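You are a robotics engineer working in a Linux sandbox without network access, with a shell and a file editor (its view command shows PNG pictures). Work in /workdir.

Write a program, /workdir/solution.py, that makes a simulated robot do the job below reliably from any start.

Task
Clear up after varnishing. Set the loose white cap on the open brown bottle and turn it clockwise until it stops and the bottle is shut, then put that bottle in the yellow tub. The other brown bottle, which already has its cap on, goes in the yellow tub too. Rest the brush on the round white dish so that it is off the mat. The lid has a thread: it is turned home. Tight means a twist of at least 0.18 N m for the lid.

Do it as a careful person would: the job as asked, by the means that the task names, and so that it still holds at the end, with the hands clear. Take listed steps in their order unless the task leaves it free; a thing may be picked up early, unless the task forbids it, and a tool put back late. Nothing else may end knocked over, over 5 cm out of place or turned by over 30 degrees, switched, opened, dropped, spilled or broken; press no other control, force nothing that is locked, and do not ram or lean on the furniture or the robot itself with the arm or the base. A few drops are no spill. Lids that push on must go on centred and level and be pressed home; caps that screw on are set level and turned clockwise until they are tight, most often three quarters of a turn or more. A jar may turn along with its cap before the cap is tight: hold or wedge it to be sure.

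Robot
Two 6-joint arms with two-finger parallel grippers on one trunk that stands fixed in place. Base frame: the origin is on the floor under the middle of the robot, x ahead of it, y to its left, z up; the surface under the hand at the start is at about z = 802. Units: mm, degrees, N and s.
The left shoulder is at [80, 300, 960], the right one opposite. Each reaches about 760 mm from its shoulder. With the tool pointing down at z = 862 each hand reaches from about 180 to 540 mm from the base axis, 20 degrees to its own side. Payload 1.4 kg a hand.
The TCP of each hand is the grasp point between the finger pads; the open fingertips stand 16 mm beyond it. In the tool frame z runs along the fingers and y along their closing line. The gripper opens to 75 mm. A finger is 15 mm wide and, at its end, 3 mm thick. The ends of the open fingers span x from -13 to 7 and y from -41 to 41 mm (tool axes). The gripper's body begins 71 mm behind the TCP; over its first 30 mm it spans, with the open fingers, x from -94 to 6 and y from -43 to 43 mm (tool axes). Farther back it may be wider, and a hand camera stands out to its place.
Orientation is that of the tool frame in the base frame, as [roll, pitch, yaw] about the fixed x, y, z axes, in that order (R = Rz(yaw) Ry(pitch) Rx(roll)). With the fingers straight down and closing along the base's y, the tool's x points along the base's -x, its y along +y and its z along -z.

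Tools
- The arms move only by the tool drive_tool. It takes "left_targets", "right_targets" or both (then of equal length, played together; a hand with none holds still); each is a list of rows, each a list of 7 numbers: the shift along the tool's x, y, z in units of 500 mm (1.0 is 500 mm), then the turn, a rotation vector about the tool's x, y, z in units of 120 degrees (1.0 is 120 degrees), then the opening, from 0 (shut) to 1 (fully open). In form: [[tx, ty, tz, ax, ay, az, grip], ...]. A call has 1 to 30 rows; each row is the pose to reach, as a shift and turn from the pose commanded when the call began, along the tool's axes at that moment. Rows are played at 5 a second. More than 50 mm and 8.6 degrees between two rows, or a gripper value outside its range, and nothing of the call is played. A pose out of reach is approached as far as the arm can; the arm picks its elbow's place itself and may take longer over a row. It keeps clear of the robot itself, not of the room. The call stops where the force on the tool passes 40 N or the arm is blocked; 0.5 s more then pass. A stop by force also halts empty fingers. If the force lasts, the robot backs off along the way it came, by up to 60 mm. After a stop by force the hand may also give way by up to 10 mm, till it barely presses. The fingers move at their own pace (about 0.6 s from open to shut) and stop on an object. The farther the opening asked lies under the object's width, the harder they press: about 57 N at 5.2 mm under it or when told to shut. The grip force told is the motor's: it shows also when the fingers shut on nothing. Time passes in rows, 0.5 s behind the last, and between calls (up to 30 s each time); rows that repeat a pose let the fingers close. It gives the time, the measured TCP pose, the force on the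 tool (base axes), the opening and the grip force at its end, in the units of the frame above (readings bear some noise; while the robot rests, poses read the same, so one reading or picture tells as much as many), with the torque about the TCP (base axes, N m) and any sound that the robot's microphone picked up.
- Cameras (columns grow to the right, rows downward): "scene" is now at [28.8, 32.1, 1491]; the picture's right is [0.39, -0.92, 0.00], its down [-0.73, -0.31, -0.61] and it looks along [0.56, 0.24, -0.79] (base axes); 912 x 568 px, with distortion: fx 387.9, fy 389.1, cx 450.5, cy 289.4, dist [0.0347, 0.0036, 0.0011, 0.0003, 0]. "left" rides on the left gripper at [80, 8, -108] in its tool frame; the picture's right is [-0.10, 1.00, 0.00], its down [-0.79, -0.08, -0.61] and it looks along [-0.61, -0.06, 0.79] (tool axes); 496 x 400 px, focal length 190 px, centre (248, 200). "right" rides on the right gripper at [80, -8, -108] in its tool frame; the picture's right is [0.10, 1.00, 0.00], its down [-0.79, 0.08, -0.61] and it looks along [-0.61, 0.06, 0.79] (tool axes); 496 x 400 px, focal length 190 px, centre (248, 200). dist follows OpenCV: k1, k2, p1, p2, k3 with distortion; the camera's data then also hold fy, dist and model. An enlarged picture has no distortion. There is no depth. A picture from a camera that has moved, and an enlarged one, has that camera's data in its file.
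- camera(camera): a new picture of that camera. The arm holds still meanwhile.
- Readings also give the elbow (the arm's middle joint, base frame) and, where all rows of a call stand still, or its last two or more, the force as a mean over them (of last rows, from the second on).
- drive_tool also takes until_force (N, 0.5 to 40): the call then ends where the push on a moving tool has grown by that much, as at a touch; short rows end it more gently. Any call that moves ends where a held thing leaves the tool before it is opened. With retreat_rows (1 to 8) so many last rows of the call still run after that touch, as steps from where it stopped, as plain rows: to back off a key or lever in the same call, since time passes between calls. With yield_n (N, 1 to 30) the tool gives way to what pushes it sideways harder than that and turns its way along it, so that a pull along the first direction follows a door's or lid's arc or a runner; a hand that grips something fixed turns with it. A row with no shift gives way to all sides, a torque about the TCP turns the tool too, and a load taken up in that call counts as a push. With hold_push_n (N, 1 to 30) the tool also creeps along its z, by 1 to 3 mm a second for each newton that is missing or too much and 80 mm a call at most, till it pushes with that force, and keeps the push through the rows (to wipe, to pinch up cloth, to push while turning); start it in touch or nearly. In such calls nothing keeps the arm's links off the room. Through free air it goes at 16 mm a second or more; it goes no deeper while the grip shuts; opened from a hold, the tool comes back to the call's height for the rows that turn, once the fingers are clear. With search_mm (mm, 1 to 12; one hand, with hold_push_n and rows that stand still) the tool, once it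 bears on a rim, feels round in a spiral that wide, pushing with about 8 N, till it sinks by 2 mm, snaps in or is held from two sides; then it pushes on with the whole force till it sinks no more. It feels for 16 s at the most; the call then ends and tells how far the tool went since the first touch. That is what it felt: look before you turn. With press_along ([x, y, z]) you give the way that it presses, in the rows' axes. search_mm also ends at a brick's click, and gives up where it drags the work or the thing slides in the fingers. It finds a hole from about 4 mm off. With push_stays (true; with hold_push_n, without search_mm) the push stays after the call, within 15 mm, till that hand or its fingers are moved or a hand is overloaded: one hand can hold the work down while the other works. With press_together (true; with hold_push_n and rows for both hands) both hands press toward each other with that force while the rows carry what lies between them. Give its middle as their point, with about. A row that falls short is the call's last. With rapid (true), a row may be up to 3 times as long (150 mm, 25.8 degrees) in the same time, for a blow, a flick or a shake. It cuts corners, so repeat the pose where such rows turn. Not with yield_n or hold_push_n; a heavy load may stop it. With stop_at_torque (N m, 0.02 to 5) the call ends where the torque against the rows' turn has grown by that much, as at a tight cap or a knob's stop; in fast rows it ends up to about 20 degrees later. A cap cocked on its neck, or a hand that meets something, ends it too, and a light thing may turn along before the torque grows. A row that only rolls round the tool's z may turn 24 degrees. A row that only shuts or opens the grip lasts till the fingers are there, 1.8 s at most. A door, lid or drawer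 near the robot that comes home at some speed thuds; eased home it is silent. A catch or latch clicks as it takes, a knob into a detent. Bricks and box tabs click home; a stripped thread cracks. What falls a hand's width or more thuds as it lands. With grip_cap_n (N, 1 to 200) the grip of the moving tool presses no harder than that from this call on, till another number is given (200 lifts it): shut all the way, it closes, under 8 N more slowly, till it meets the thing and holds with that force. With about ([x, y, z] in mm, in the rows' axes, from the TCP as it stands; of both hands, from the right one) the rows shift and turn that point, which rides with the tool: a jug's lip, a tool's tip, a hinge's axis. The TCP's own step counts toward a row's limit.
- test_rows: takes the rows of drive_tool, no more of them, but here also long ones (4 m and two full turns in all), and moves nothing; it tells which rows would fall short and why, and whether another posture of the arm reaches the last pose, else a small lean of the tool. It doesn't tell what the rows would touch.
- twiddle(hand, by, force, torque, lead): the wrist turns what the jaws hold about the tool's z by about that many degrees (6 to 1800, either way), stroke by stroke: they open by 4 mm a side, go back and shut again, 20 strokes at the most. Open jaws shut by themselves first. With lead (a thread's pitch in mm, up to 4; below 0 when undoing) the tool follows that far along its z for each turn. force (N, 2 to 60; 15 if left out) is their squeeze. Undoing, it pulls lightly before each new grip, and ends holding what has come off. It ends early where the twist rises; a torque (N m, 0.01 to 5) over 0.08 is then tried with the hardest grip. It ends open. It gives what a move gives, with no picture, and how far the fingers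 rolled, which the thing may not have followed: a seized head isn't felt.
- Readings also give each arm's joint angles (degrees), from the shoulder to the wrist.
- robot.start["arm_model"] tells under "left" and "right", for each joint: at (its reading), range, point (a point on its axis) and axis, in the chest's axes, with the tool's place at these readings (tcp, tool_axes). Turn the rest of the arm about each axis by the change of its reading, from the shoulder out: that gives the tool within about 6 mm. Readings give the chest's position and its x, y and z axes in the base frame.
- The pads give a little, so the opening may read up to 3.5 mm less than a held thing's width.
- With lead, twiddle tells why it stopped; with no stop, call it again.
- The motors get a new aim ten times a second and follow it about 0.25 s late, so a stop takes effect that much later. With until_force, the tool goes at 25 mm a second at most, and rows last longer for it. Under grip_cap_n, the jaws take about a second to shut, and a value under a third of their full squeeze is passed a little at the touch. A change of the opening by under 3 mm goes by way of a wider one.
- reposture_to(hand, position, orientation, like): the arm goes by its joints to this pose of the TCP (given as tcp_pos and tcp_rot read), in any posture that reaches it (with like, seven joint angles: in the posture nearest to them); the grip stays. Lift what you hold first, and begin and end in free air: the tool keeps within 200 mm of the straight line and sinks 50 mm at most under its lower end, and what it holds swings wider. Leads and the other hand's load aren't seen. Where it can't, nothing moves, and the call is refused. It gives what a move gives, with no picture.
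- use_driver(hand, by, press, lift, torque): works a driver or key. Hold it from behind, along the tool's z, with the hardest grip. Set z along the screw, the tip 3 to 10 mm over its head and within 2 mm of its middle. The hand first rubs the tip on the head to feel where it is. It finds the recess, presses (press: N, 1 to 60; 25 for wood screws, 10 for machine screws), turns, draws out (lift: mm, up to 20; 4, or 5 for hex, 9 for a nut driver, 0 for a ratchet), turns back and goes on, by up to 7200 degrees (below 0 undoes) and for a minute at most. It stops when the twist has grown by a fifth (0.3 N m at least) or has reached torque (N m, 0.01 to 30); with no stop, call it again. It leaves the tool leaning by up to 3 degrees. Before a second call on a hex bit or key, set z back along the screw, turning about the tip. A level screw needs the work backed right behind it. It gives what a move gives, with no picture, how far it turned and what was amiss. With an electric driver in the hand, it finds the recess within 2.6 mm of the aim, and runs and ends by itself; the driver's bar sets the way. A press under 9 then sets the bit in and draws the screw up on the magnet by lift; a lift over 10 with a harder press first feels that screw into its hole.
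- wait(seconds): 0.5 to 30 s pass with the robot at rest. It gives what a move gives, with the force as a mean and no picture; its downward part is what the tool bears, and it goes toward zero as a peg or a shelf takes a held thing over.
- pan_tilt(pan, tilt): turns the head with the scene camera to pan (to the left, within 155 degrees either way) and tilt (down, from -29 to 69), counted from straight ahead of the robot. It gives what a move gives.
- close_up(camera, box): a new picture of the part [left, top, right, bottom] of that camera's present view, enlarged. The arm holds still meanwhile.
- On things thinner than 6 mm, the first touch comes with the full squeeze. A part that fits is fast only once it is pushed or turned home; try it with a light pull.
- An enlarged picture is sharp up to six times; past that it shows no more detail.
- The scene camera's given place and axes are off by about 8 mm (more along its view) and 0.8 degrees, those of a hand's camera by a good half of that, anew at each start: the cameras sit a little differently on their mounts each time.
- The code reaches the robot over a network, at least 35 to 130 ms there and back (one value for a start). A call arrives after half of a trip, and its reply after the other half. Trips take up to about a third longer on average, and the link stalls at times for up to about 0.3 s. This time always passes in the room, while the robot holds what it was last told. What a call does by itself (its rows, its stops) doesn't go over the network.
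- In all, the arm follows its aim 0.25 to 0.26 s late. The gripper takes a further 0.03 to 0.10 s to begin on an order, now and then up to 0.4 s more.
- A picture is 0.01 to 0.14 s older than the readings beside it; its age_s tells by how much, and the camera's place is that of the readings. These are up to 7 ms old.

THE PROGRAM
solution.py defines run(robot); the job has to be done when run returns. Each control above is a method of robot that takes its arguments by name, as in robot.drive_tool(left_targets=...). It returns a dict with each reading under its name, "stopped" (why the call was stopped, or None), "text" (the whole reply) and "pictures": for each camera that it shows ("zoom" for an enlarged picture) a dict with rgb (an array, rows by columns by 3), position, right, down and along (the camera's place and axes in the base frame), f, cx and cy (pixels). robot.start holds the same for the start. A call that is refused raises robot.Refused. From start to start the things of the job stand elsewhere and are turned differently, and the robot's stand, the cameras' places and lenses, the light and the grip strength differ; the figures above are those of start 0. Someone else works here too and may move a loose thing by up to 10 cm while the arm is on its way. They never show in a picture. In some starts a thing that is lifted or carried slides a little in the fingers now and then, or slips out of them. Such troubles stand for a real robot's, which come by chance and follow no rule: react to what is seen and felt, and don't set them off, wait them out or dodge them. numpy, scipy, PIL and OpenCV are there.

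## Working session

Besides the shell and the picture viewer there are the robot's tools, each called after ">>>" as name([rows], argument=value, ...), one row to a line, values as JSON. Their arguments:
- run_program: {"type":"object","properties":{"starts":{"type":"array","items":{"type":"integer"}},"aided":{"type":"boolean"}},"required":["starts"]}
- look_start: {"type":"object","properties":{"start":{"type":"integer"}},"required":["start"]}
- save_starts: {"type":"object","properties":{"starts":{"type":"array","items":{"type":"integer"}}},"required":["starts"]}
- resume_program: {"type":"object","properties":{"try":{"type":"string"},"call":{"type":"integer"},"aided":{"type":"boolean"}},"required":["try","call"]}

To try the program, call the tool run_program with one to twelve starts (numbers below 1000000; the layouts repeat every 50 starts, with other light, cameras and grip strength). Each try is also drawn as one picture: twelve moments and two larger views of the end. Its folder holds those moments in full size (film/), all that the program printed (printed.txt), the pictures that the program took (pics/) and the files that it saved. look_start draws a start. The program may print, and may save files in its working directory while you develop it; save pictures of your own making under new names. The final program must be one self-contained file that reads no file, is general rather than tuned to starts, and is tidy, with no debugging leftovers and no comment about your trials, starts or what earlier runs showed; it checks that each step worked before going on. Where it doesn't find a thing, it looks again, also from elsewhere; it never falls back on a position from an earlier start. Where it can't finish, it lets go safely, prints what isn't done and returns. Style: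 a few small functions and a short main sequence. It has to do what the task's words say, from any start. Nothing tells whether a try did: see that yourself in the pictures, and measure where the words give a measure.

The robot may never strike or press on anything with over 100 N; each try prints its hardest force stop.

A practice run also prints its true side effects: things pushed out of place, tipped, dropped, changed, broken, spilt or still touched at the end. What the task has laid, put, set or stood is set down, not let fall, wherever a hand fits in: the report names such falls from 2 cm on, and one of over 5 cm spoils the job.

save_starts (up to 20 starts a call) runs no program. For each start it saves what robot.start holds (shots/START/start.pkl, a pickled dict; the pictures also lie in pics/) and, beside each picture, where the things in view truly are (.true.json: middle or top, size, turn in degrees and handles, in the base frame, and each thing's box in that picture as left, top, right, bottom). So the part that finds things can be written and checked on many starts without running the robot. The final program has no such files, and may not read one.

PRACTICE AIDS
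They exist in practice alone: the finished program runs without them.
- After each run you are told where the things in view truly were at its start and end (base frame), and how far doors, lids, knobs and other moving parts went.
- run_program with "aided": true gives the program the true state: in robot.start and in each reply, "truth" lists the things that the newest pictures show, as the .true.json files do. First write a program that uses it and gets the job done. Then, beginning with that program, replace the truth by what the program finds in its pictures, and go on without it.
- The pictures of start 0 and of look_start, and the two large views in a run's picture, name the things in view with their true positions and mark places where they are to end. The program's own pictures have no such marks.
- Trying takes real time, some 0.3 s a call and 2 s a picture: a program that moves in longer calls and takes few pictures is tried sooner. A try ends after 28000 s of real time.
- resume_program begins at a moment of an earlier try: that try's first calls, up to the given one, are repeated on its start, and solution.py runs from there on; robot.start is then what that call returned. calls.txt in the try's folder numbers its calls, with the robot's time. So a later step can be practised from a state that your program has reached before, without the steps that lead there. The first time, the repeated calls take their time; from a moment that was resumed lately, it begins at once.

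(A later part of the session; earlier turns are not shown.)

```bash
cd /workdir && sed -n 1040,1533p solution.py
```

```text
        return min(max(best_place(cell, arm, held, [(0, frame @ turn('z', error))], 50, [name])[0]
                       for error in (-10, 10)) for arm in cell.arms)

    sites = {tuple(np.round((a + (b - a) * part) / 30) * 30)
             for a, b in itertools.combinations(cell.ground, 2) for part in np.linspace(0, 1, 7)}
    long, wide, radius, _ = BULKS[name]
    places = []
    for cost, frame in turned([(off_reach(site), standing(*site)) for site in sorted(sites, key=off_reach)]):
        room = clearance(cell, apply(frame, np.linspace((-long, 0, 5), (long, 0, 5), 5)), [name]) - wide - radius
        if room > 20 and len(places) < 400:
            places.append((cost + max(70 - room, 0) / 20 + (righting(frame) if name in FALLEN else 0), frame))
    return places


def goal_finder(cell, name, home):
    """A function that gives a grip's best (cost, frame) for the thing: at its home, or else on the mat."""
    moves, but = [RISE], [name]
    if not home:
        places = free_places(cell, name)
    elif name in FALLEN:
        places = [(cost, frame @ inv(LYING)) for cost, frame in free_places(cell, FALLEN[name])]
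        moves = [LYING @ RISE @ inv(LYING)]
    else:
        places, but = home_places(cell, name), [name, HOMES[name]]
        moves += [turn('y', -LEAN), *FIRST_TURN[1::2]] * (name == 'cap')
    return lambda arm, held, width: best_place(cell, arm, held, places, width + 15, but, moves)


def grips(name, home):
    """The (held, width) ways to grip the thing."""
    if name in FALLEN and home:
        return [righting_grip(name)]
    return [(hold(height, tilt, along, heading), width) for along, height, width in GRIPS[name]
            for tilt in TILTS for heading in ((0, 180) if name in HEADINGS else (0,))]


def plan_grip(cell, name, arms, starts, homeward=True):
    """The best (arm, held, width, start frame) to take the thing home by, or else to move it on.

    After setbacks the costs are blurred, so that a grip that fails isn't chosen again and again.
    """
    blur = np.random.default_rng(cell.setbacks)
    for home in [True] * homeward + [False]:
        best_goal, plans = goal_finder(cell, name, home), []
        for arm, (held, width) in itertools.product(arms, grips(name, home)):
            cost, start = best_place(cell, arm, held, starts, width + 24, [name])
            cost += blur.uniform(0, 0.6 * cell.setbacks)
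            if cost < np.inf:
                plans.append((cost + best_goal(arm, held, width)[0], arm, held, width, start))
        best = min(plans, key=lambda plan: plan[0], default=[np.inf])
        if best[0] < (12 if home else np.inf):
            return best[1:]
    raise Trouble(f'no hand can get at the {name}')


# ---------------------------------------------------------------- carrying things

CRUISE = TABLE + 98
# A thing seen within NEAR of where it was has not been moved; a tub within TUB_REACH of a shoulder takes both bottles.
NEAR, TUB_REACH = 12, 728


def up(pose, height):
    return pose + np.array([0, 0, height, 0, 0])


def aloft(arm, pose):
    """The pose, at the height where the hand and its load pass over everything on the mat."""
    points = hand_points(0) if arm.load is None else np.vstack([hand_points(0), skin(*arm.load)])
    return up(pose, CRUISE - apply(tool_frame(pose), points)[:, 2].min())


def rise(arm):
    pose = arm.pose()
    if pose[2] < aloft(arm, pose)[2] - 8:
        arm.go(aloft(arm, pose), step=25)


def travel(arm, pose):
    rise(arm)
    glide(arm, aloft(arm, pose))


def sight(cell, name, arm):
    """The thing's frame as the hand's camera shows it about where it was, or else as the head's does.

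    If the arm hides it, the arm goes out of the way for a look.
    """
    found = find(cell, arm.look(), name)
    if not found or apart(name, found[2], cell.things[name]) > 3 * NEAR:
        found = find(cell, cell.head.look(), name)
    if not found:
        pose = arm.pose()
        park(arm)
        found = find(cell, cell.head.look(), name) or find(cell, arm.look(), name)
        if not found:
            raise Trouble(f'the {name} is not to be seen')
        travel(arm, pose)
    return found[2]


def placed_as(frame, start):
    """The start frame, brought to where the round thing's frame is."""
    return shift(*(frame - start)[:3, 3]) @ start


def follow(cell, name, seen, frame):
    """Note where the thing was seen; return the frame that goes with it anew, or None if it has been moved."""
    before = cell.things[name]
    note(cell, name, seen)
    if apart(name, seen, before) < NEAR:
        return (seen if name in HEADINGS else placed_as(seen, before)) @ inv(before) @ frame
    return None


def approach(cell, arm, name, frame, held, hover):
    """Come down to hover mm over the frame, which goes with the thing; return it anew, or None if that was moved."""
    for checked in (False, True):
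        travel(arm, holding(frame, held))
        frame = follow(cell, name, sight(cell, name, arm), frame)
        if frame is None:
            return None
        arm.go(up(holding(frame, held), hover), step=25)
        for eye in () if checked else (arm, cell.head):
            found = find(cell, eye.look(), name)
            if found and apart(name, found[2], cell.things[name]) < NEAR:
                return follow(cell, name, found[2], frame) if eye is arm and name != 'brush' else frame
    return frame


def close_on(cell, arm, name, frame, width):
    """Shut the fingers on the thing, which has that frame, and note how it sits in the hand."""
    held = inv(arm.frame()) @ frame
    gap = arm.grip(0)
    if not width - 6 < gap < width + 3:
        raise Trouble(f'the fingers missed the {name}')
    held[1, 3] = 0
    arm.load = name, held
    cell.things.pop(name, None)


def pick(cell, name, homeward=True):
    for _ in range(4):
        starts = [(0, cell.things[name])] if name in HEADINGS else turned([(0, cell.things[name])])
        arm, held, width, start = plan_grip(cell, name, cell.arms, starts, homeward)
        clear_way(cell, arm)
        arm.grip(width + 24)
        start = approach(cell, arm, name, start, held, 22)
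        if start is not None:
            arm.settle(holding(start, held))
            arm.relax()
            close_on(cell, arm, name, start, width)
            rise(arm)
            return arm
    raise Trouble(f'the {name} does not stay put')


def bring(cell, arm):
    """Carry the load over its home; return the frame to give it there, or None if that is out of reach."""
    name, held = arm.load
    for _ in range(4):
        cost, goal = goal_finder(cell, name, True)(arm, held, arm.read('finger_gap'))
        if cost > 15:
            return None
        goal = approach(cell, arm, HOMES[name], goal, held, 62 if HOMES[name] == 'tub' else 16)
        if goal is not None:
            return goal
    raise Trouble(f'the {HOMES[name]} does not stay put')


def set_down(cell, arm, goal):
    name, held = arm.load
    arm.go(up(holding(goal, held), 14), step=20)
    arm.settle(up(holding(goal, held), 3))
    arm.dip(4, 1)
    cell.things[name] = shift(0, 0, (goal - arm.frame() @ held)[2, 3]) @ arm.frame() @ held
    arm.load = None
    arm.grip(arm.read('finger_gap') + 15)
    rise(arm)


def set_aside(cell, arm):
    name, held = arm.load
    _, goal = goal_finder(cell, name, False)(arm, held, arm.read('finger_gap'))
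    if goal is None:
        raise Trouble(f'there is no free place for the {name}')
    travel(arm, holding(goal, held))
    set_down(cell, arm, goal)


def make_room(cell, name):
    """Set aside the loose things that stand close to the named one, or to the bottle that it goes on."""
    loose = [thing for thing in cell.things if thing in GRIPS and not at_home(cell, thing)]
    wanted = {name, HOMES[name]}.intersection(loose)
    for other in [thing for thing in loose if thing not in wanted]:
        if any(distance(skin(thing, cell.things[thing]), other, cell.things[other]).min() < 30 for thing in wanted):
            set_aside(cell, pick(cell, other, homeward=False))


def stand_up(cell, name):
    """Stand a fallen bottle up by its cap; if need be, first lay it where a hand can do that."""
    for _ in range(3):
        arm = pick(cell, name)
        if arm.pose()[4] < 0:
            arm.load = FALLEN[name], arm.load[1] @ LYING
            return set_aside(cell, arm)
        set_aside(cell, arm)
    raise Trouble(f'the {name} cannot be stood up')


def fetch(cell, name):
    """Get the thing into a hand over its home, by way of the mat if need be; return the arm and the goal."""
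    for _ in range(3):
        arm = next((arm for arm in cell.arms if arm.load), None) or pick(cell, name)
        goal = bring(cell, arm)
        if goal is not None:
            return arm, goal
        set_aside(cell, arm)
    raise Trouble(f'the {name} cannot be brought to the {HOMES[name]}')


def draw_tub_in(cell, arm, goal):
    """Where the tub stands too far off for both bottles, draw it in a little with the first; return whether it did."""
    tub = cell.things['tub']
    pull = min(norm((tub - nearest_arm(cell, tub).base)[:2, 3]) - TUB_REACH, 30)
    if pull < 5 or cell.tub_drawn or any(at_home(cell, name) for name in BOTTLES):
        return False
    back = (arm.base - tub)[:2, 3] / norm((arm.base - tub)[:2, 3])
    gap = next(way for way in range(99) if distance(apply(shift(*back * way) @ goal, [0, 0, 30]), 'tub', tub) < 19)
    cell.tub_drawn = True
    for way, step in ((0, 20), (gap + pull, 8), (gap + pull - 8, 8)):
        arm.go(up(holding(shift(*back * way) @ goal, arm.load[1]), 14), step=step)
    cell.things['tub'] = shift(*back * pull) @ tub
    return True


def put_away(cell, name):
    arm, goal = fetch(cell, name)
    if name in BOTTLES and draw_tub_in(cell, arm, goal):
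        arm, goal = fetch(cell, name)
    set_down(cell, arm, goal)


# ---------------------------------------------------------------- shutting the bottle

CAP_FOOT = 69
STROKE, MID_STROKE = 110, 40
# Twists in N m, well over the 0.18 asked for, since the readings also hold the wrist's friction.
FIRM, TIGHT = 0.3, 0.55
BODY_HOLD, TURNING_HOLD, BACK = hold(17, 85), hold(CAP_FOOT + 1.5, 0), shift(-55)
# Where to suppose the bottle's rim, against where it is seen, as long as the cap won't go over it.
BESIDE = ((0, 0, 0), (0.5, 0, -1.3), (2, 0, -0.5), (-1.5, 0, -1.5), (1, 1.5, -1), (1, -1.5, -1))


def close_look(arm, *things):
    return arm.zoom(arm.look(), np.vstack([skin(name, frame) for name, frame in things]), 1.3)


def check_load(arm, close, shape):
    """Measure how the load now sits in the fingers, since it may have slid; return whether it was seen."""
    name, held = arm.load
    seen = spot(close, shape, arm.frame() @ held, 8, 3, lean=4, least=0.35)
    if seen is not None:
        arm.load = name, inv(arm.frame()) @ seen
    return seen is not None


def aim_cap(cell, arm):
    """Measure, in one enlarged picture, how the cap sits in the fingers and where the bottle stands."""
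    bottle = cell.things['open bottle']
    close = close_look(arm, ('open bottle', bottle), ('cap', arm.frame() @ arm.load[1]))
    seen = check_load(arm, close, 'held cap')
    slid = min(norm(as_change(inv(held) @ arm.load[1]) / (8, 8, 4, 7, 7, 99)) for held, _ in grips('cap', True))
    if not seen or slid > 1:
        raise Trouble('the cap sits badly in the fingers')
    bottle = spot(close, 'open bottle', bottle, 6, 3)
    if bottle is None:
        raise Trouble('the open bottle is not under the cap')
    cell.things['open bottle'] = bottle


def hook_cap(arm, rim):
    """Dip the cap's near edge beside the neck, slide it up to the neck and tip it level; return whether it sank."""
    def pose(lean, along, depth):
        return holding(rim @ shift(along - 11, 0, -depth) @ turn('y', -lean) @ shift(11), arm.load[1])

    def sunk():
        return (rim - arm.frame() @ arm.load[1])[2, 3]

    arm.go(pose(LEAN, -5, -8), step=20)
    arm.settle(pose(LEAN, -5, 1), 1.2)
    arm.go(pose(LEAN, 3.5, 0), step=4)
    arm.go(pose(LEAN / 2, 3.3, 0.3), pose(0, 3, 0.5), step=10)
    arm.go(pose(0, 3, 4), step=3)
    if sunk() > 0:
        arm.go(pose(0, 0.5, 7), step=4, push=1)
    return sunk() > 2.6


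def seat_cap(cell, arm, goal):
    """Set the cap on the neck till it has sunk level over it; return the cap's frame."""
    for offset in BESIDE:
        arm.go(up(holding(goal, arm.load[1]), 12), step=15)
        aim_cap(cell, arm)
        goal = placed_as(cell.things['open bottle'] @ shift(0, 0, NECK), goal)
        if hook_cap(arm, goal @ shift(*offset)):
            return placed_as(arm.frame() @ arm.load[1], goal)
    raise Trouble('the cap does not go over the neck')


def start_thread(cell, arm, cap):
    """Give the seated cap its first turn, and see that the bottle then comes up with it."""
    held, bottle = arm.load[1], cell.things.pop('open bottle')
    arm.load = 'capped bottle', held @ shift(0, 0, -CAP_FOOT - 1)
    arm.go(holding(cap, held), step=10, push=6)
    arm.go(*[holding(cap @ move, held) for move in FIRST_TURN], step=25, push=6)
    arm.relax()
    bottle[:2, 3] = (arm.frame() @ held)[:2, 3]
    arm.go(up(arm.pose(), 12), step=15)
    arm.go(up(holding(cap, held), 35), step=35)
    if spot(close_look(arm, ('open bottle', bottle)), 'open bottle', bottle, 6, 3, least=0.65) is not None:
        cell.things['open bottle'], arm.load = bottle, ('cap', held)
        raise Trouble('the cap has not caught the thread')


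def meeting_place(cell, arm, helper):
    """The bottle's frames, as each of the two hands faces it, where they can both hold it in the air."""
    options = []
    for radius, swing in itertools.product((300, 330), (15, 20, 25, 30)):
        pose = inward(arm, (radius, swing, TABLE + 88, 0, 0))
        frame = shift(*pose[:3]) @ turn('z', pose[3])
        cost, side = best_place(cell, helper, BODY_HOLD, turned([(0, frame)]), 75, [], [BACK])
        ends = [frame @ turn('z', MID_STROKE * arm.sign + part * STROKE) for part in (-0.6, 0.5)]
        cost += max(strain(arm, end @ inv(TURNING_HOLD)) for end in ends)
        options.append((cost + max(400 - pose[0], 0) / 100, frame, side))
    cost, frame, side = min(options, key=lambda option: option[0])
    if cost == np.inf:
        raise Trouble('there is no room for both hands')
    return frame, side


def hold_body(cell, arm, helper, frame, side):
    """Bring the hanging bottle to that frame, and grip its body with the helper."""
    travel(arm, holding(frame, arm.load[1]))
    if match(arm.look(), 'capped bottle', arm.frame() @ arm.load[1], 15)[0] < 0.4:
        arm.load = 'cap', arm.load[1] @ shift(0, 0, CAP_FOOT)
        raise Trouble('the bottle does not hang from the cap')
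    helper.grip(75)
    travel(helper, holding(side @ BACK, BODY_HOLD))
    helper.go(holding(side @ BACK, BODY_HOLD), step=25)
    check_load(arm, close_look(arm, ('capped bottle', arm.frame() @ arm.load[1])), 'capped bottle')
    arm.settle(holding(frame, arm.load[1]))
    side = placed_as(arm.frame() @ arm.load[1], side)
    helper.go(holding(side @ shift(-12), BODY_HOLD), step=20)
    helper.settle(holding(side, BODY_HOLD))
    close_on(cell, helper, 'capped bottle', side, 40)


def take_cap(cell, arm, helper, heading, held):
    """Let go of the cap and grip it anew, while the helper holds the bottle."""
    arm.load = None
    arm.grip(44)
    arm.go(up(arm.pose(), 18), step=20)
    bottle = placed_as(helper.frame() @ helper.load[1], turn('z', heading))
    arm.go(up(holding(bottle, held), 18), step=40)
    seen = spot(close_look(arm, ('capped bottle', bottle)), 'capped bottle', bottle, 10, 4, lean=2, least=0.4)
    if seen is not None:
        bottle = placed_as(seen @ shift(0, 0, CAP_FOOT), bottle) @ shift(0, 0, -CAP_FOOT)
        helper.load = 'capped bottle', inv(helper.frame()) @ placed_as(bottle, helper.frame() @ helper.load[1])
    arm.settle(holding(bottle, held), 1.0)
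    close_on(cell, arm, 'capped bottle', bottle, 26)


def twist(arm):
    """Turn the cap clockwise through one stroke, in smaller steps as it resists; return whether it got tight."""
    held = arm.load[1]
    bottle, angle, torques, tight = arm.frame() @ held, 0, [0.0] * 4, False
    while not tight and angle < STROKE + 12 * (torques[-1] > FIRM):
        angle += np.clip((FIRM + 0.08 - torques[-1]) * 60, 4, 16)
        arm.go(holding(shift(0, 0, -angle / 120) @ bottle @ turn('z', -angle), held), step=60)
        torques.append(abs(arm.read('wrist_torque')[2]))
        tight = min(torques[-4:]) > FIRM or (torques[-1] > TIGHT and torques[-2] > FIRM)
    arm.relax()
    return tight


def hand_back(cell, arm, helper):
    """Give the bottle to the hand that is to carry it on, coming from well beside the helper, which then withdraws."""
    if arm.load is None or arm.pose()[4] < 5:
        starts = turned([(0, placed_as(helper.frame() @ helper.load[1], np.eye(4)))])
        starts = [(cost, frame) for cost, frame in starts if abs(wrap(bearing(frame[:, 0]) - helper.pose()[3])) > 110]
        _, held, _, start = plan_grip(cell, 'capped bottle', [arm], starts)
        take_cap(cell, arm, helper, bearing(start[:, 0]), held)
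    helper.load = None
    helper.grip(75)
    helper.go(tool_pose(helper.frame() @ shift(0, 0, -55)), step=25)
    park(helper)


def tighten(cell, arm):
    """Hold the bottle with the other hand and turn the cap till it is tight."""
    helper = cell.arms[1 - cell.arms.index(arm)]
    frame, side = meeting_place(cell, arm, helper)
    hold_body(cell, arm, helper, frame, side)
    for _ in range(8):
        try:
            if not cell.tight:
                take_cap(cell, arm, helper, bearing(frame[:, 0]) + MID_STROKE * arm.sign + STROKE / 2, TURNING_HOLD)
                cell.tight = twist(arm)
            if cell.tight:
                return hand_back(cell, arm, helper)
        except Trouble as trouble:
            print('Trouble:', trouble)
            cell.setbacks += 1
            if helper.read('finger_gap') < 30:
                raise
    hand_back(cell, arm, helper)
    raise Trouble('the cap does not get tight')


def shut_bottle(cell):
    if 'capped bottle' in cell.things:
        arm = pick(cell, 'capped bottle')
    else:
        arm, goal = fetch(cell, 'cap')
        start_thread(cell, arm, seat_cap(cell, arm, goal))
    tighten(cell, arm)


# ---------------------------------------------------------------- the job

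def left_to_do(cell):
    """The things that are not yet as they should be, in the order in which to see to them."""
    fallen = [name for name in FALLEN if name in cell.things and not at_home(cell, name)]
    things = [name for name in (*BOTTLES, 'brush') if not (at_home(cell, name) or at_home(cell, 'fallen ' + name))]
    return fallen + ['cap'] * (not cell.tight) + things


def see_to(cell, name):
    if cell.setbacks % 2:
        make_room(cell, name)
    if name in FALLEN:
        stand_up(cell, name)
    elif name == 'cap':
        shut_bottle(cell)
        put_away(cell, 'capped bottle')
    else:
        put_away(cell, name)


def free_hand(cell, arm):
    """Set down what this hand alone holds, open it and draw it back."""
    if arm.load and not all(arm.load for arm in cell.arms):
        if arm.load[0] == 'capped bottle' and arm.pose()[4] > 78:
            arm.load = 'fallen capped bottle', arm.load[1] @ inv(LYING)
        take_stock(cell)
        set_aside(cell, arm)
    arm.load = None
    arm.grip(min(arm.read('finger_gap') + 30, 75))
    if arm.pose()[4] > 78:
        arm.go(tool_pose(arm.frame() @ shift(0, 0, -55)), step=25)
    park(arm)


def let_go(cell):
    """Free both hands, the one that holds the bottle's body first."""
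    for arm in sorted(cell.arms, key=lambda arm: -arm.pose()[4]):
        for _ in range(3):
            for hand in cell.arms:
                hand.load = hand.load if hand.read('finger_gap') > 8 else None
            try:
                free_hand(cell, arm)
                break
            except TROUBLES as trouble:
                print('Trouble:', trouble)


def run(robot):
    cell, tries = Cell(robot), collections.Counter()
    for _ in range(20):
        try:
            if not cell.ground:
                get_ready(cell)
            take_stock(cell)
            name = next((name for name in left_to_do(cell) if tries[name] < 5), None)
            if name is None:
                break
            cell.setbacks, tries[name] = tries[name], tries[name] + 1
            see_to(cell, name)
        except TROUBLES as trouble:
            print('Trouble:', trouble)
            let_go(cell)
    for name in left_to_do(cell):
        print('Not done:', 'the bottle is not shut' if name == 'cap' else f'the {name} is not at the {HOMES[name]}')
```

>>> run_program(starts=[179,180,181,182,183,184,185,186,187,188,189,204])

```text
start 179: the program ran to its end; ended at 411 s after 252 calls; force stops 0; side effects: none; picture: runs/051_start179/film.png
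truly, at the start (base frame, mm): varnish bottle middle [453.0, 2.0, 839.0], turned -36.0 degrees; yellow parts tub middle [662.0, 110.0, 829.0], turned -26.0 degrees; varnish bottle middle [460.0, 182.0, 835.0], turned -90.0 degrees; glue brush middle [488.0, 344.0, 808.0], turned -58.0 degrees; glue dish middle [641.0, 365.0, 816.0], turned -49.0 degrees; lid middle [460.0, 182.0, 867.0], turned -90.0 degrees; long spacer block middle [620.0, -486.0, 825.0], turned -90.0 degrees; lid middle [580.0, -58.0, 807.0], turned -90.0 degrees; taped riser block middle [652.0, 612.0, 881.0], turned -90.0 degrees
truly, at the end (base frame, mm): varnish bottle middle [621.0, 107.0, 843.0], turned -53.0 degrees; yellow parts tub middle [662.0, 110.0, 829.0], turned -26.0 degrees; varnish bottle middle [686.0, 108.0, 839.0], turned -132.0 degrees; glue brush middle [630.0, 362.0, 835.0], turned 16.0 degrees; glue dish middle [641.0, 365.0, 816.0], turned -49.0 degrees

start 180: the program ran to its end; ended at 449 s after 285 calls; force stops 0; side effects: none; picture: runs/051_start180/film.png
truly, at the start (base frame, mm): varnish bottle middle [408.0, -218.0, 839.0], turned 68.0 degrees; yellow parts tub middle [564.0, -94.0, 829.0], turned -147.0 degrees; varnish bottle middle [410.0, -77.0, 835.0], turned -90.0 degrees; glue brush middle [437.0, 165.0, 808.0], turned 47.0 degrees; glue dish middle [610.0, 224.0, 816.0], turned 8.0 degrees; lid middle [530.0, -317.0, 807.0], turned -90.0 degrees; lid middle [410.0, -77.0, 867.0], turned -90.0 degrees; long spacer block middle [570.0, -486.0, 825.0], turned -90.0 degrees; taped riser block middle [602.0, 612.0, 881.0], turned -90.0 degrees; short stop block middle [585.0, 688.0, 980.0], turned -110.0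 degrees
truly, at the end (base frame, mm): varnish bottle middle [616.0, -67.0, 843.0], turned 97.0 degrees; yellow parts tub middle [638.0, -33.0, 829.0], turned -147.0 degrees; varnish bottle middle [653.0, -4.0, 839.0], turned -87.0 degrees; glue brush middle [597.0, 224.0, 835.0], turned 0.0 degrees; glue dish middle [610.0, 224.0, 816.0], turned 7.0 degrees; long spacer block middle [570.0, -486.0, 825.0], turned -90.0 degrees

start 181: the program ran to its end; ended at 409 s after 249 calls; force stops 0; side effects: none; picture: runs/051_start181/film.png
truly, at the start (base frame, mm): varnish bottle middle [507.0, -200.0, 839.0], turned 34.0 degrees; yellow parts tub middle [654.0, 40.0, 829.0], turned -39.0 degrees; varnish bottle middle [532.0, 80.0, 835.0], turned -90.0 degrees; glue brush middle [458.0, 193.0, 808.0], turned 58.0 degrees; glue dish middle [683.0, 247.0, 816.0], turned -101.0 degrees; long spacer block middle [570.0, -436.0, 825.0], turned -90.0 degrees; lid middle [532.0, 80.0, 867.0], turned -90.0 degrees; lid middle [652.0, -160.0, 807.0], turned -90.0 degrees; taped riser block middle [602.0, 662.0, 881.0], turned -90.0 degrees
truly, at the end (base frame, mm): varnish bottle middle [665.0, 6.0, 843.0], turned 54.0 degrees; yellow parts tub middle [654.0, 40.0, 829.0], turned -39.0 degrees; varnish bottle middle [636.0, 73.0, 839.0], turned -98.0 degrees; glue brush middle [665.0, 249.0, 835.0], turned 1.0 degrees; glue dish middle [683.0, 247.0, 816.0], turned -101.0 degrees; long spacer block middle [570.0, -436.0, 825.0], turned -90.0 degrees

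start 182: the program ran to its end; ended at 398 s after 246 calls; force stops 0; side effects: none; picture: runs/051_start182/film.png
truly, at the start (base frame, mm): varnish bottle middle [495.0, 120.0, 839.0], turned 26.0 degrees; yellow parts tub middle [619.0, 137.0, 829.0], turned 64.0 degrees; varnish bottle middle [410.0, 152.0, 835.0], turned -90.0 degrees; glue brush middle [496.0, 274.0, 808.0], turned 176.0 degrees; glue dish middle [566.0, 394.0, 816.0], turned 54.0 degrees; lid middle [410.0, 152.0, 867.0], turned -90.0 degrees; long spacer block middle [570.0, -436.0, 825.0], turned -90.0 degrees; lid middle [530.0, -88.0, 807.0], turned -90.0 degrees; taped riser block middle [602.0, 662.0, 881.0], turned -90.0 degrees
truly, at the end (base frame, mm): varnish bottle middle [612.0, 175.0, 843.0], turned 79.0 degrees; yellow parts tub middle [619.0, 137.0, 829.0], turned 64.0 degrees; varnish bottle middle [613.0, 98.0, 839.0], turned -102.0 degrees; glue brush middle [575.0, 402.0, 835.0], turned -150.0 degrees; glue dish middle [566.0, 394.0, 816.0], turned 53.0 degrees; long spacer block middle [570.0, -436.0, 825.0], turned -90.0 degrees

start 183: the program ran to its end; ended at 410 s after 256 calls; force stops 0; side effects: none; picture: runs/051_start183/film.png
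truly, at the start (base frame, mm): varnish bottle middle [326.0, -81.0, 839.0], turned 119.0 degrees; yellow parts tub middle [660.0, 102.0, 829.0], turned 116.0 degrees; varnish bottle middle [407.0, 30.0, 835.0], turned -90.0 degrees; glue brush middle [366.0, 221.0, 808.0], turned -82.0 degrees; glue dish middle [470.0, 321.0, 816.0], turned -13.0 degrees; lid middle [527.0, -210.0, 807.0], turned -90.0 degrees; long spacer block middle [520.0, -486.0, 825.0], turned -90.0 degrees; lid middle [407.0, 30.0, 867.0], turned -90.0 degrees; taped riser block middle [552.0, 612.0, 881.0], turned -90.0 degrees
truly, at the end (base frame, mm): varnish bottle middle [656.0, 67.0, 843.0], turned 81.0 degrees; yellow parts tub middle [660.0, 102.0, 829.0], turned 116.0 degrees; varnish bottle middle [653.0, 137.0, 839.0], turned -110.0 degrees; glue brush middle [459.0, 324.0, 835.0], turned -15.0 degrees; glue dish middle [470.0, 321.0, 816.0], turned -13.0 degrees; long spacer block middle [520.0, -486.0, 825.0], turned -90.0 degrees; taped riser block middle [552.0, 612.0, 881.0], turned -90.0 degrees; short stop block middle [535.0, 688.0, 980.0], turned -110.0 degrees

start 184: the program ran to its end; ended at 451 s after 287 calls; force stops 0; side effects: none; picture: runs/051_start184/film.png
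truly, at the start (base frame, mm): varnish bottle middle [279.0, -135.0, 839.0], turned 83.0 degrees; yellow parts tub middle [610.0, -25.0, 829.0], turned -99.0 degrees; varnish bottle middle [360.0, 2.0, 835.0], turned -90.0 degrees; glue brush middle [430.0, 148.0, 808.0], turned 0.0 degrees; glue dish middle [610.0, 241.0, 816.0], turned -174.0 degrees; lid middle [480.0, -238.0, 807.0], turned -90.0 degrees; taped riser block middle [552.0, 462.0, 881.0], turned -90.0 degrees; lid middle [360.0, 2.0, 867.0], turned -90.0 degrees; short stop block middle [535.0, 538.0, 980.0], turned -110.0 degrees; long spacer block middle [520.0, -636.0, 825.0], turned -90.0 degrees
truly, at the end (base frame, mm): varnish bottle middle [615.0, -64.0, 843.0], turned 30.0 degrees; yellow parts tub middle [610.0, -25.0, 829.0], turned -99.0 degrees; varnish bottle middle [594.0, 10.0, 839.0], turned -114.0 degrees; glue brush middle [597.0, 242.0, 835.0], turned 0.0 degrees; glue dish middle [610.0, 241.0, 816.0], turned -174.0 degrees; short stop block middle [535.0, 538.0, 980.0], turned -110.0 degrees; taped riser block middle [552.0, 462.0, 881.0], turned -90.0 degrees
Trouble: the left arm did not get there: stopped in row 10 (left hand): the held thing left the tool; the commanded pose is now the measured one

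start 185: the program ran to its end; ended at 412 s after 249 calls; force stops 0; side effects: none; picture: runs/051_start185/film.png
truly, at the start (base frame, mm): varnish bottle middle [420.0, -146.0, 839.0], turned 143.0 degrees; yellow parts tub middle [553.0, 14.0, 829.0], turned -96.0 degrees; varnish bottle middle [283.0, 30.0, 835.0], turned -90.0 degrees; glue brush middle [278.0, 149.0, 808.0], turned 5.0 degrees; glue dish middle [521.0, 255.0, 816.0], turned 101.0 degrees; lid middle [403.0, -210.0, 807.0], turned -90.0 degrees; long spacer block middle [520.0, -486.0, 825.0], turned -90.0 degrees; lid middle [283.0, 30.0, 867.0], turned -90.0 degrees; taped riser block middle [552.0, 612.0, 881.0], turned -90.0 degrees
truly, at the end (base frame, mm): varnish bottle middle [529.0, -18.0, 843.0], turned 127.0 degrees; yellow parts tub middle [553.0, 14.0, 829.0], turned -96.0 degrees; varnish bottle middle [563.0, 50.0, 839.0], turned -6.0 degrees; glue brush middle [507.0, 255.0, 835.0], turned 1.0 degrees; glue dish middle [521.0, 255.0, 816.0], turned 101.0 degrees; long spacer block middle [520.0, -486.0, 825.0], turned -90.0 degrees; lid middle [529.0, -18.0, 879.0], turned -16.0 degrees; taped riser block middle [552.0, 612.0, 881.0], turned -90.0 degrees; short stop block middle [535.0, 688.0, 980.0], turned -110.0 degrees

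start 186: the program ran to its end; ended at 431 s after 268 calls; force stops 0; side effects: none; picture: runs/051_start186/film.png
truly, at the start (base frame, mm): varnish bottle middle [457.0, -222.0, 839.0], turned -161.0 degrees; yellow parts tub middle [629.0, -236.0, 829.0], turned -67.0 degrees; varnish bottle middle [460.0, -111.0, 835.0], turned -90.0 degrees; glue brush middle [368.0, 36.0, 808.0], turned -176.0 degrees; glue dish middle [570.0, 119.0, 816.0], turned -90.0 degrees; lid middle [460.0, -111.0, 867.0], turned -90.0 degrees; lid middle [580.0, -351.0, 807.0], turned -90.0 degrees; taped riser block middle [652.0, 662.0, 881.0], turned -90.0 degrees
truly, at the end (base frame, mm): varnish bottle middle [620.0, -200.0, 843.0], turned 173.0 degrees; yellow parts tub middle [629.0, -236.0, 829.0], turned -67.0 degrees; varnish bottle middle [619.0, -273.0, 839.0], turned -127.0 degrees; glue brush middle [577.0, 117.0, 836.0], turned 165.0 degrees; glue dish middle [570.0, 119.0, 816.0], turned -90.0 degrees; lid middle [619.0, -273.0, 871.0], turned -127.0 degrees; lid middle [620.0, -200.0, 879.0], turned 34.0 degrees; long spacer block middle [620.0, -436.0, 825.0], turned -90.0 degrees

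start 187: the program ran to its end; ended at 406 s after 239 calls; force stops 0; side effects: none; picture: runs/051_start187/film.png
truly, at the start (base frame, mm): varnish bottle middle [346.0, -198.0, 839.0], turned 44.0 degrees; yellow parts tub middle [564.0, 43.0, 829.0], turned -143.0 degrees; varnish bottle middle [329.0, 80.0, 835.0], turned -90.0 degrees; glue brush middle [278.0, 235.0, 808.0], turned -100.0 degrees; glue dish middle [526.0, 258.0, 816.0], turned 122.0 degrees; lid middle [449.0, -160.0, 807.0], turned -90.0 degrees; long spacer block middle [570.0, -436.0, 825.0], turned -90.0 degrees; lid middle [329.0, 80.0, 867.0], turned -90.0 degrees; taped riser block middle [602.0, 662.0, 881.0], turned -90.0 degrees
truly, at the end (base frame, mm): varnish bottle middle [542.0, 7.0, 843.0], turned 45.0 degrees; yellow parts tub middle [564.0, 43.0, 829.0], turned -144.0 degrees; varnish bottle middle [574.0, 78.0, 839.0], turned -129.0 degrees; glue brush middle [514.0, 259.0, 835.0], turned 1.0 degrees; glue dish middle [526.0, 258.0, 816.0], turned 122.0 degrees; long spacer block middle [570.0, -436.0, 825.0], turned -90.0 degrees; lid middle [542.0, 7.0, 880.0], turned 47.0 degrees

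start 188: the program ran to its end; ended at 413 s after 251 calls; force stops 0; side effects: none; picture: runs/051_start188/film.png
truly, at the start (base frame, mm): varnish bottle middle [428.0, -234.0, 839.0], turned -167.0 degrees; yellow parts tub middle [490.0, -78.0, 829.0], turned -12.0 degrees; varnish bottle middle [360.0, -17.0, 835.0], turned -90.0 degrees; glue brush middle [278.0, 128.0, 808.0], turned -45.0 degrees; glue dish middle [469.0, 249.0, 816.0], turned 174.0 degrees; lid middle [480.0, -257.0, 807.0], turned -90.0 degrees; long spacer block middle [520.0, -436.0, 825.0], turned -90.0 degrees; lid middle [360.0, -17.0, 867.0], turned -90.0 degrees; taped riser block middle [552.0, 662.0, 881.0], turned -90.0 degrees
truly, at the end (base frame, mm): varnish bottle middle [459.0, -59.0, 843.0], turned -172.0 degrees; yellow parts tub middle [490.0, -78.0, 829.0], turned -12.0 degrees; varnish bottle middle [513.0, -104.0, 839.0], turned -88.0 degrees; glue brush middle [459.0, 253.0, 835.0], turned -14.0 degrees; glue dish middle [469.0, 249.0, 816.0], turned 174.0 degrees; lid middle [459.0, -59.0, 879.0], turned 54.0 degrees; lid middle [513.0, -104.0, 871.0], turned -88.0 degrees; long spacer block middle [520.0, -436.0, 825.0], turned -90.0 degrees

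start 189: the program ran to its end; ended at 440 s after 270 calls; force stops 0; side effects: none; picture: runs/051_start189/film.png
truly, at the start (base frame, mm): varnish bottle middle [587.0, -280.0, 839.0], turned -90.0 degrees; yellow parts tub middle [799.0, -123.0, 829.0], turned -24.0 degrees; varnish bottle middle [527.0, -120.0, 835.0], turned -90.0 degrees; glue brush middle [434.0, 32.0, 808.0], turned 158.0 degrees; glue dish middle [616.0, 236.0, 816.0], turned -127.0 degrees; lid middle [527.0, -120.0, 867.0], turned -90.0 degrees; lid middle [647.0, -360.0, 807.0], turned -90.0 degrees; taped riser block middle [552.0, 462.0, 881.0], turned -90.0 degrees; short stop block middle [535.0, 538.0, 980.0], turned -110.0 degrees; long spacer block middle [520.0, -636.0, 825.0], turned -90.0 degrees
truly, at the end (base frame, mm): varnish bottle middle [756.0, -97.0, 843.0], turned -59.0 degrees; yellow parts tub middle [780.0, -124.0, 829.0], turned -25.0 degrees; varnish bottle middle [785.0, -155.0, 839.0], turned -57.0 degrees; glue brush middle [620.0, 238.0, 836.0], turned -178.0 degrees; glue dish middle [616.0, 236.0, 816.0], turned -127.0 degrees; short stop block middle [535.0, 538.0, 980.0], turned -110.0 degrees; taped riser block middle [552.0, 462.0, 881.0], turned -90.0 degrees

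start 204: the program ran to its end; ended at 423 s after 245 calls; force stops 0; side effects: none; picture: runs/051_start204/film.png
truly, at the start (base frame, mm): varnish bottle middle [450.0, 44.0, 839.0], turned 18.0 degrees; yellow parts tub middle [588.0, 73.0, 829.0], turned 171.0 degrees; varnish bottle middle [410.0, 116.0, 835.0], turned -90.0 degrees; glue brush middle [342.0, 218.0, 808.0], turned -97.0 degrees; glue dish middle [660.0, 297.0, 816.0], turned 70.0 degrees; lid middle [410.0, 116.0, 867.0], turned -90.0 degrees; lid middle [530.0, -124.0, 807.0], turned -90.0 degrees; long spacer block middle [570.0, -486.0, 825.0], turned -90.0 degrees; taped riser block middle [602.0, 612.0, 881.0], turned -90.0 degrees
truly, at the end (base frame, mm): varnish bottle middle [549.0, 62.0, 843.0], turned 19.0 degrees; yellow parts tub middle [588.0, 73.0, 829.0], turned 171.0 degrees; varnish bottle middle [621.0, 87.0, 839.0], turned -68.0 degrees; glue brush middle [656.0, 297.0, 836.0], turned -1.0 degrees; glue dish middle [660.0, 297.0, 816.0], turned 70.0 degrees; long spacer block middle [570.0, -486.0, 825.0], turned -90.0 degrees
```

View /workdir/runs/051_start180/film.png

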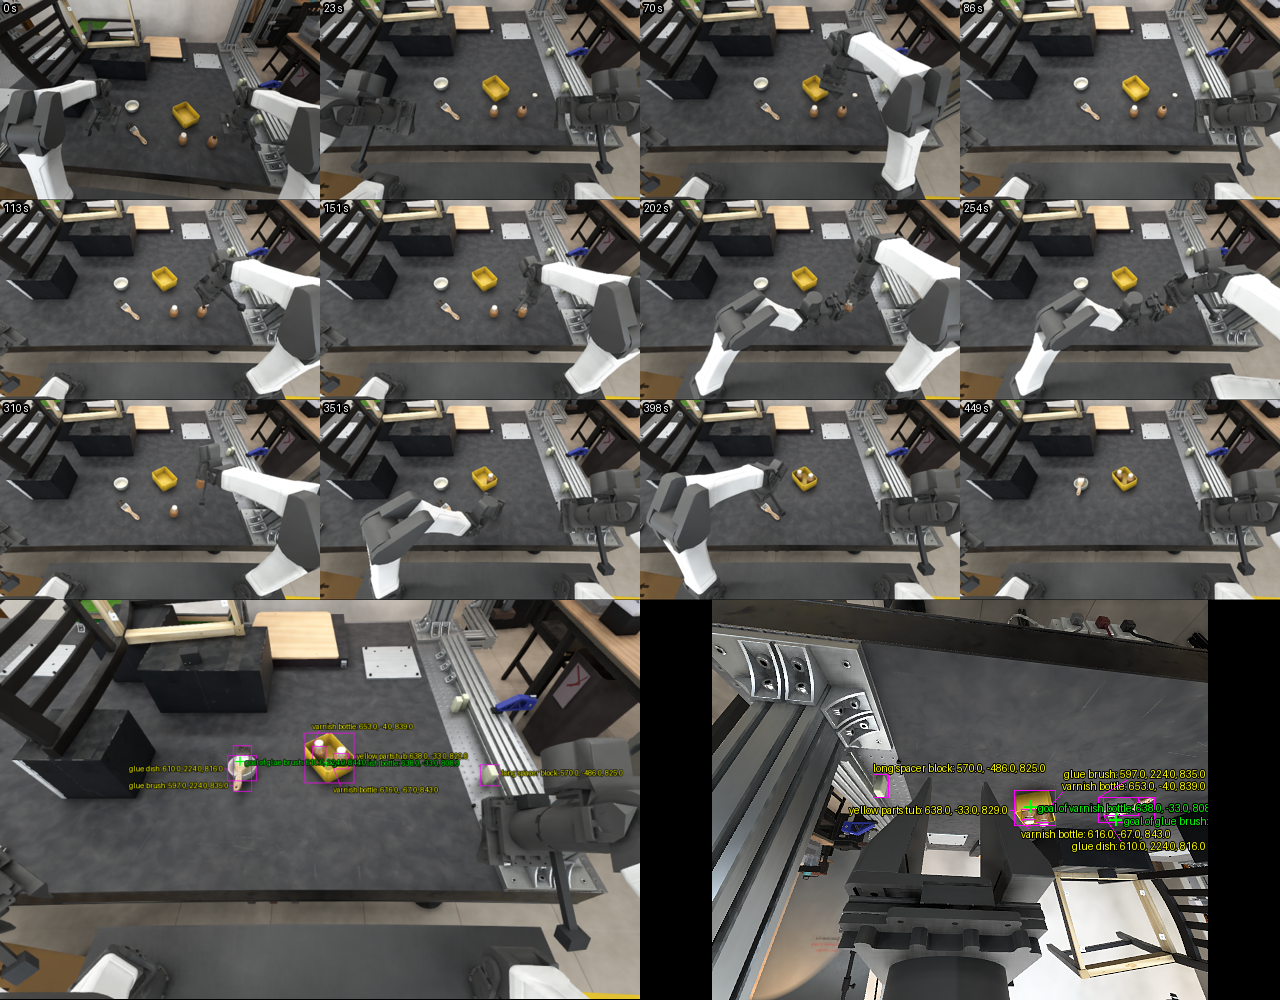

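View /workdir/runs/051_start184/film.png

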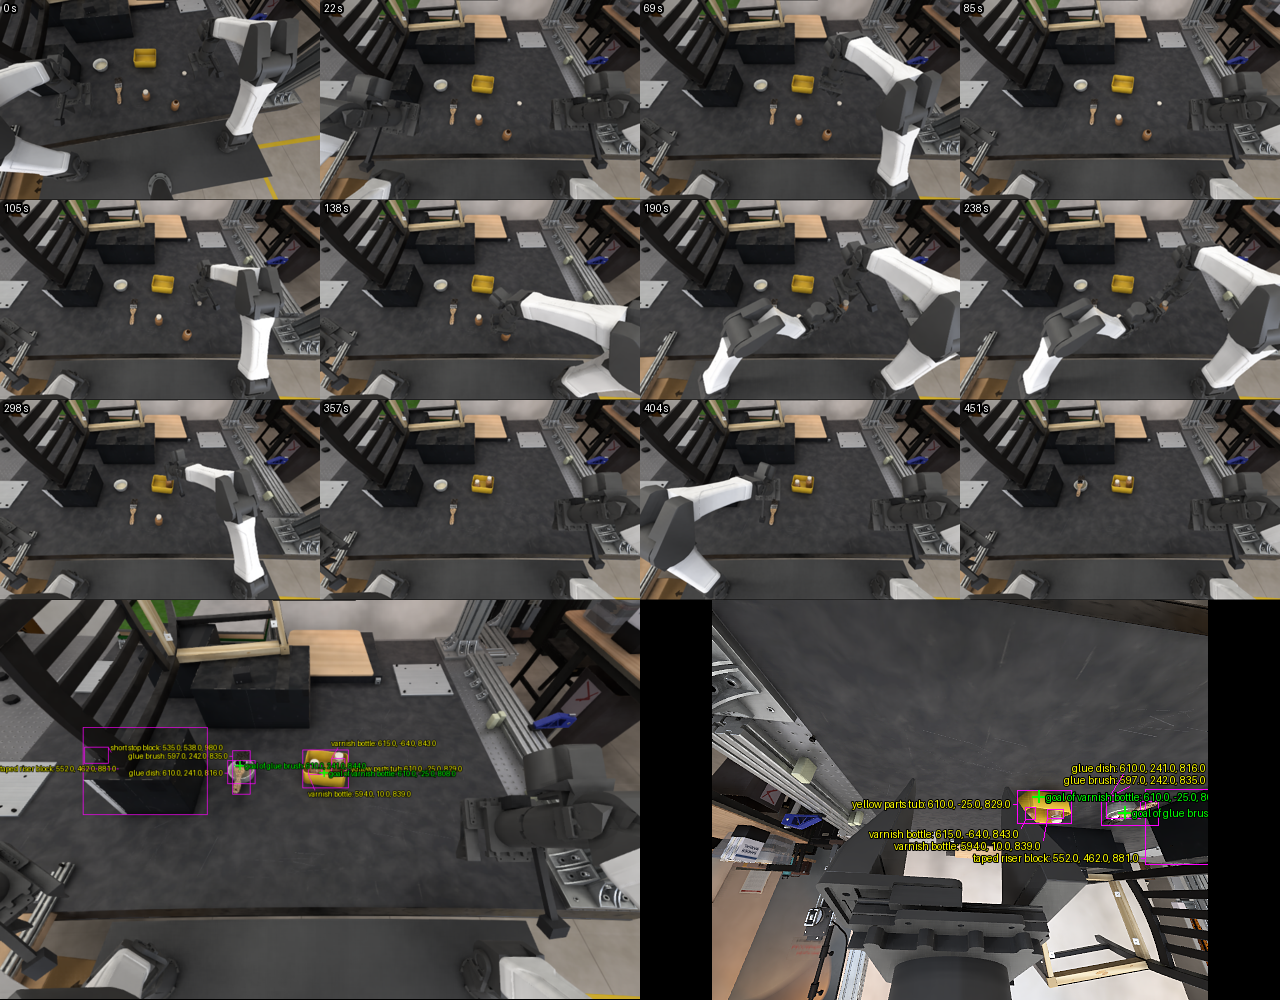

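```bash
cd /workdir && ls runs/051_start184 && cat runs/051_start184/printed.txt && head -c 1500 runs/051_start184/calls.txt && grep -n "left the tool\|thud\|sound" runs/051_start1*/calls.txt | cut -c1-300 | head
```

```text
calls.txt
film
film.png
pics
printed.txt
solution.py
Trouble: the left arm did not get there: stopped in row 10 (left hand): the held thing left the tool; the commanded pose is now the measured one
1 0.8 s reposture_to
2 2.4 s drive_tool
3 5.0 s drive_tool
4 5.7 s reposture_to
5 7.3 s drive_tool
6 9.7 s drive_tool
7 13.7 s drive_tool
8 14.9 s pan_tilt
9 14.9 s camera
10 15.1 s close_up
11 15.6 s close_up
12 16.1 s close_up
13 16.3 s close_up
14 17.1 s close_up
15 17.8 s close_up
16 22.3 s drive_tool
17 26.7 s drive_tool
18 26.8 s close_up
19 31.2 s drive_tool
20 31.3 s camera
21 35.3 s drive_tool
22 35.4 s camera
23 41.4 s drive_tool
24 41.5 s camera
25 45.5 s drive_tool
26 45.6 s camera
27 50.4 s drive_tool
28 55.0 s drive_tool
29 60.0 s drive_tool
30 60.0 s close_up
31 64.5 s drive_tool
32 64.6 s camera
33 68.6 s drive_tool
34 68.7 s camera
35 74.7 s drive_tool
36 74.8 s camera
37 79.7 s drive_tool
38 79.8 s camera
39 85.2 s drive_tool
40 85.3 s camera
41 85.6 s camera
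42 85.8 s close_up
43 86.0 s close_up
44 86.2 s close_up
45 86.5 s close_up
46 86.7 s close_up
47 86.9 s close_up
48 88.5 s drive_tool
49 93.7 s drive_tool
50 93.8 s camera
51 93.9 s close_up
52 96.3 s drive_tool
53 96.4 s camera
54 96.6 s close_up
55 98.4 s drive_tool
56 99.2 s drive_tool
57 100.0 s drive_tool
58 100.7 s drive_tool
59 101.5 s drive_tool
60 102.3 s drive_tool
61 103.1 s drive_tool
62 104.7 s drive_tool
63 105.9 s drive_tool
64 108.7 s drive_tool
65 113.7 s drive_tool
66 113.8 s camera
67 113.9 s close_up
68 115.4 s drive_tool
69 115.5 s camera
70 115.6 s close_up
71 117.0 s drive_tool
72 117.1 s camera
73 117.2 s close_up
74 120.7 s drive_tool
75 122.5 s drive_tool
76 125.3 s drive_tool
```

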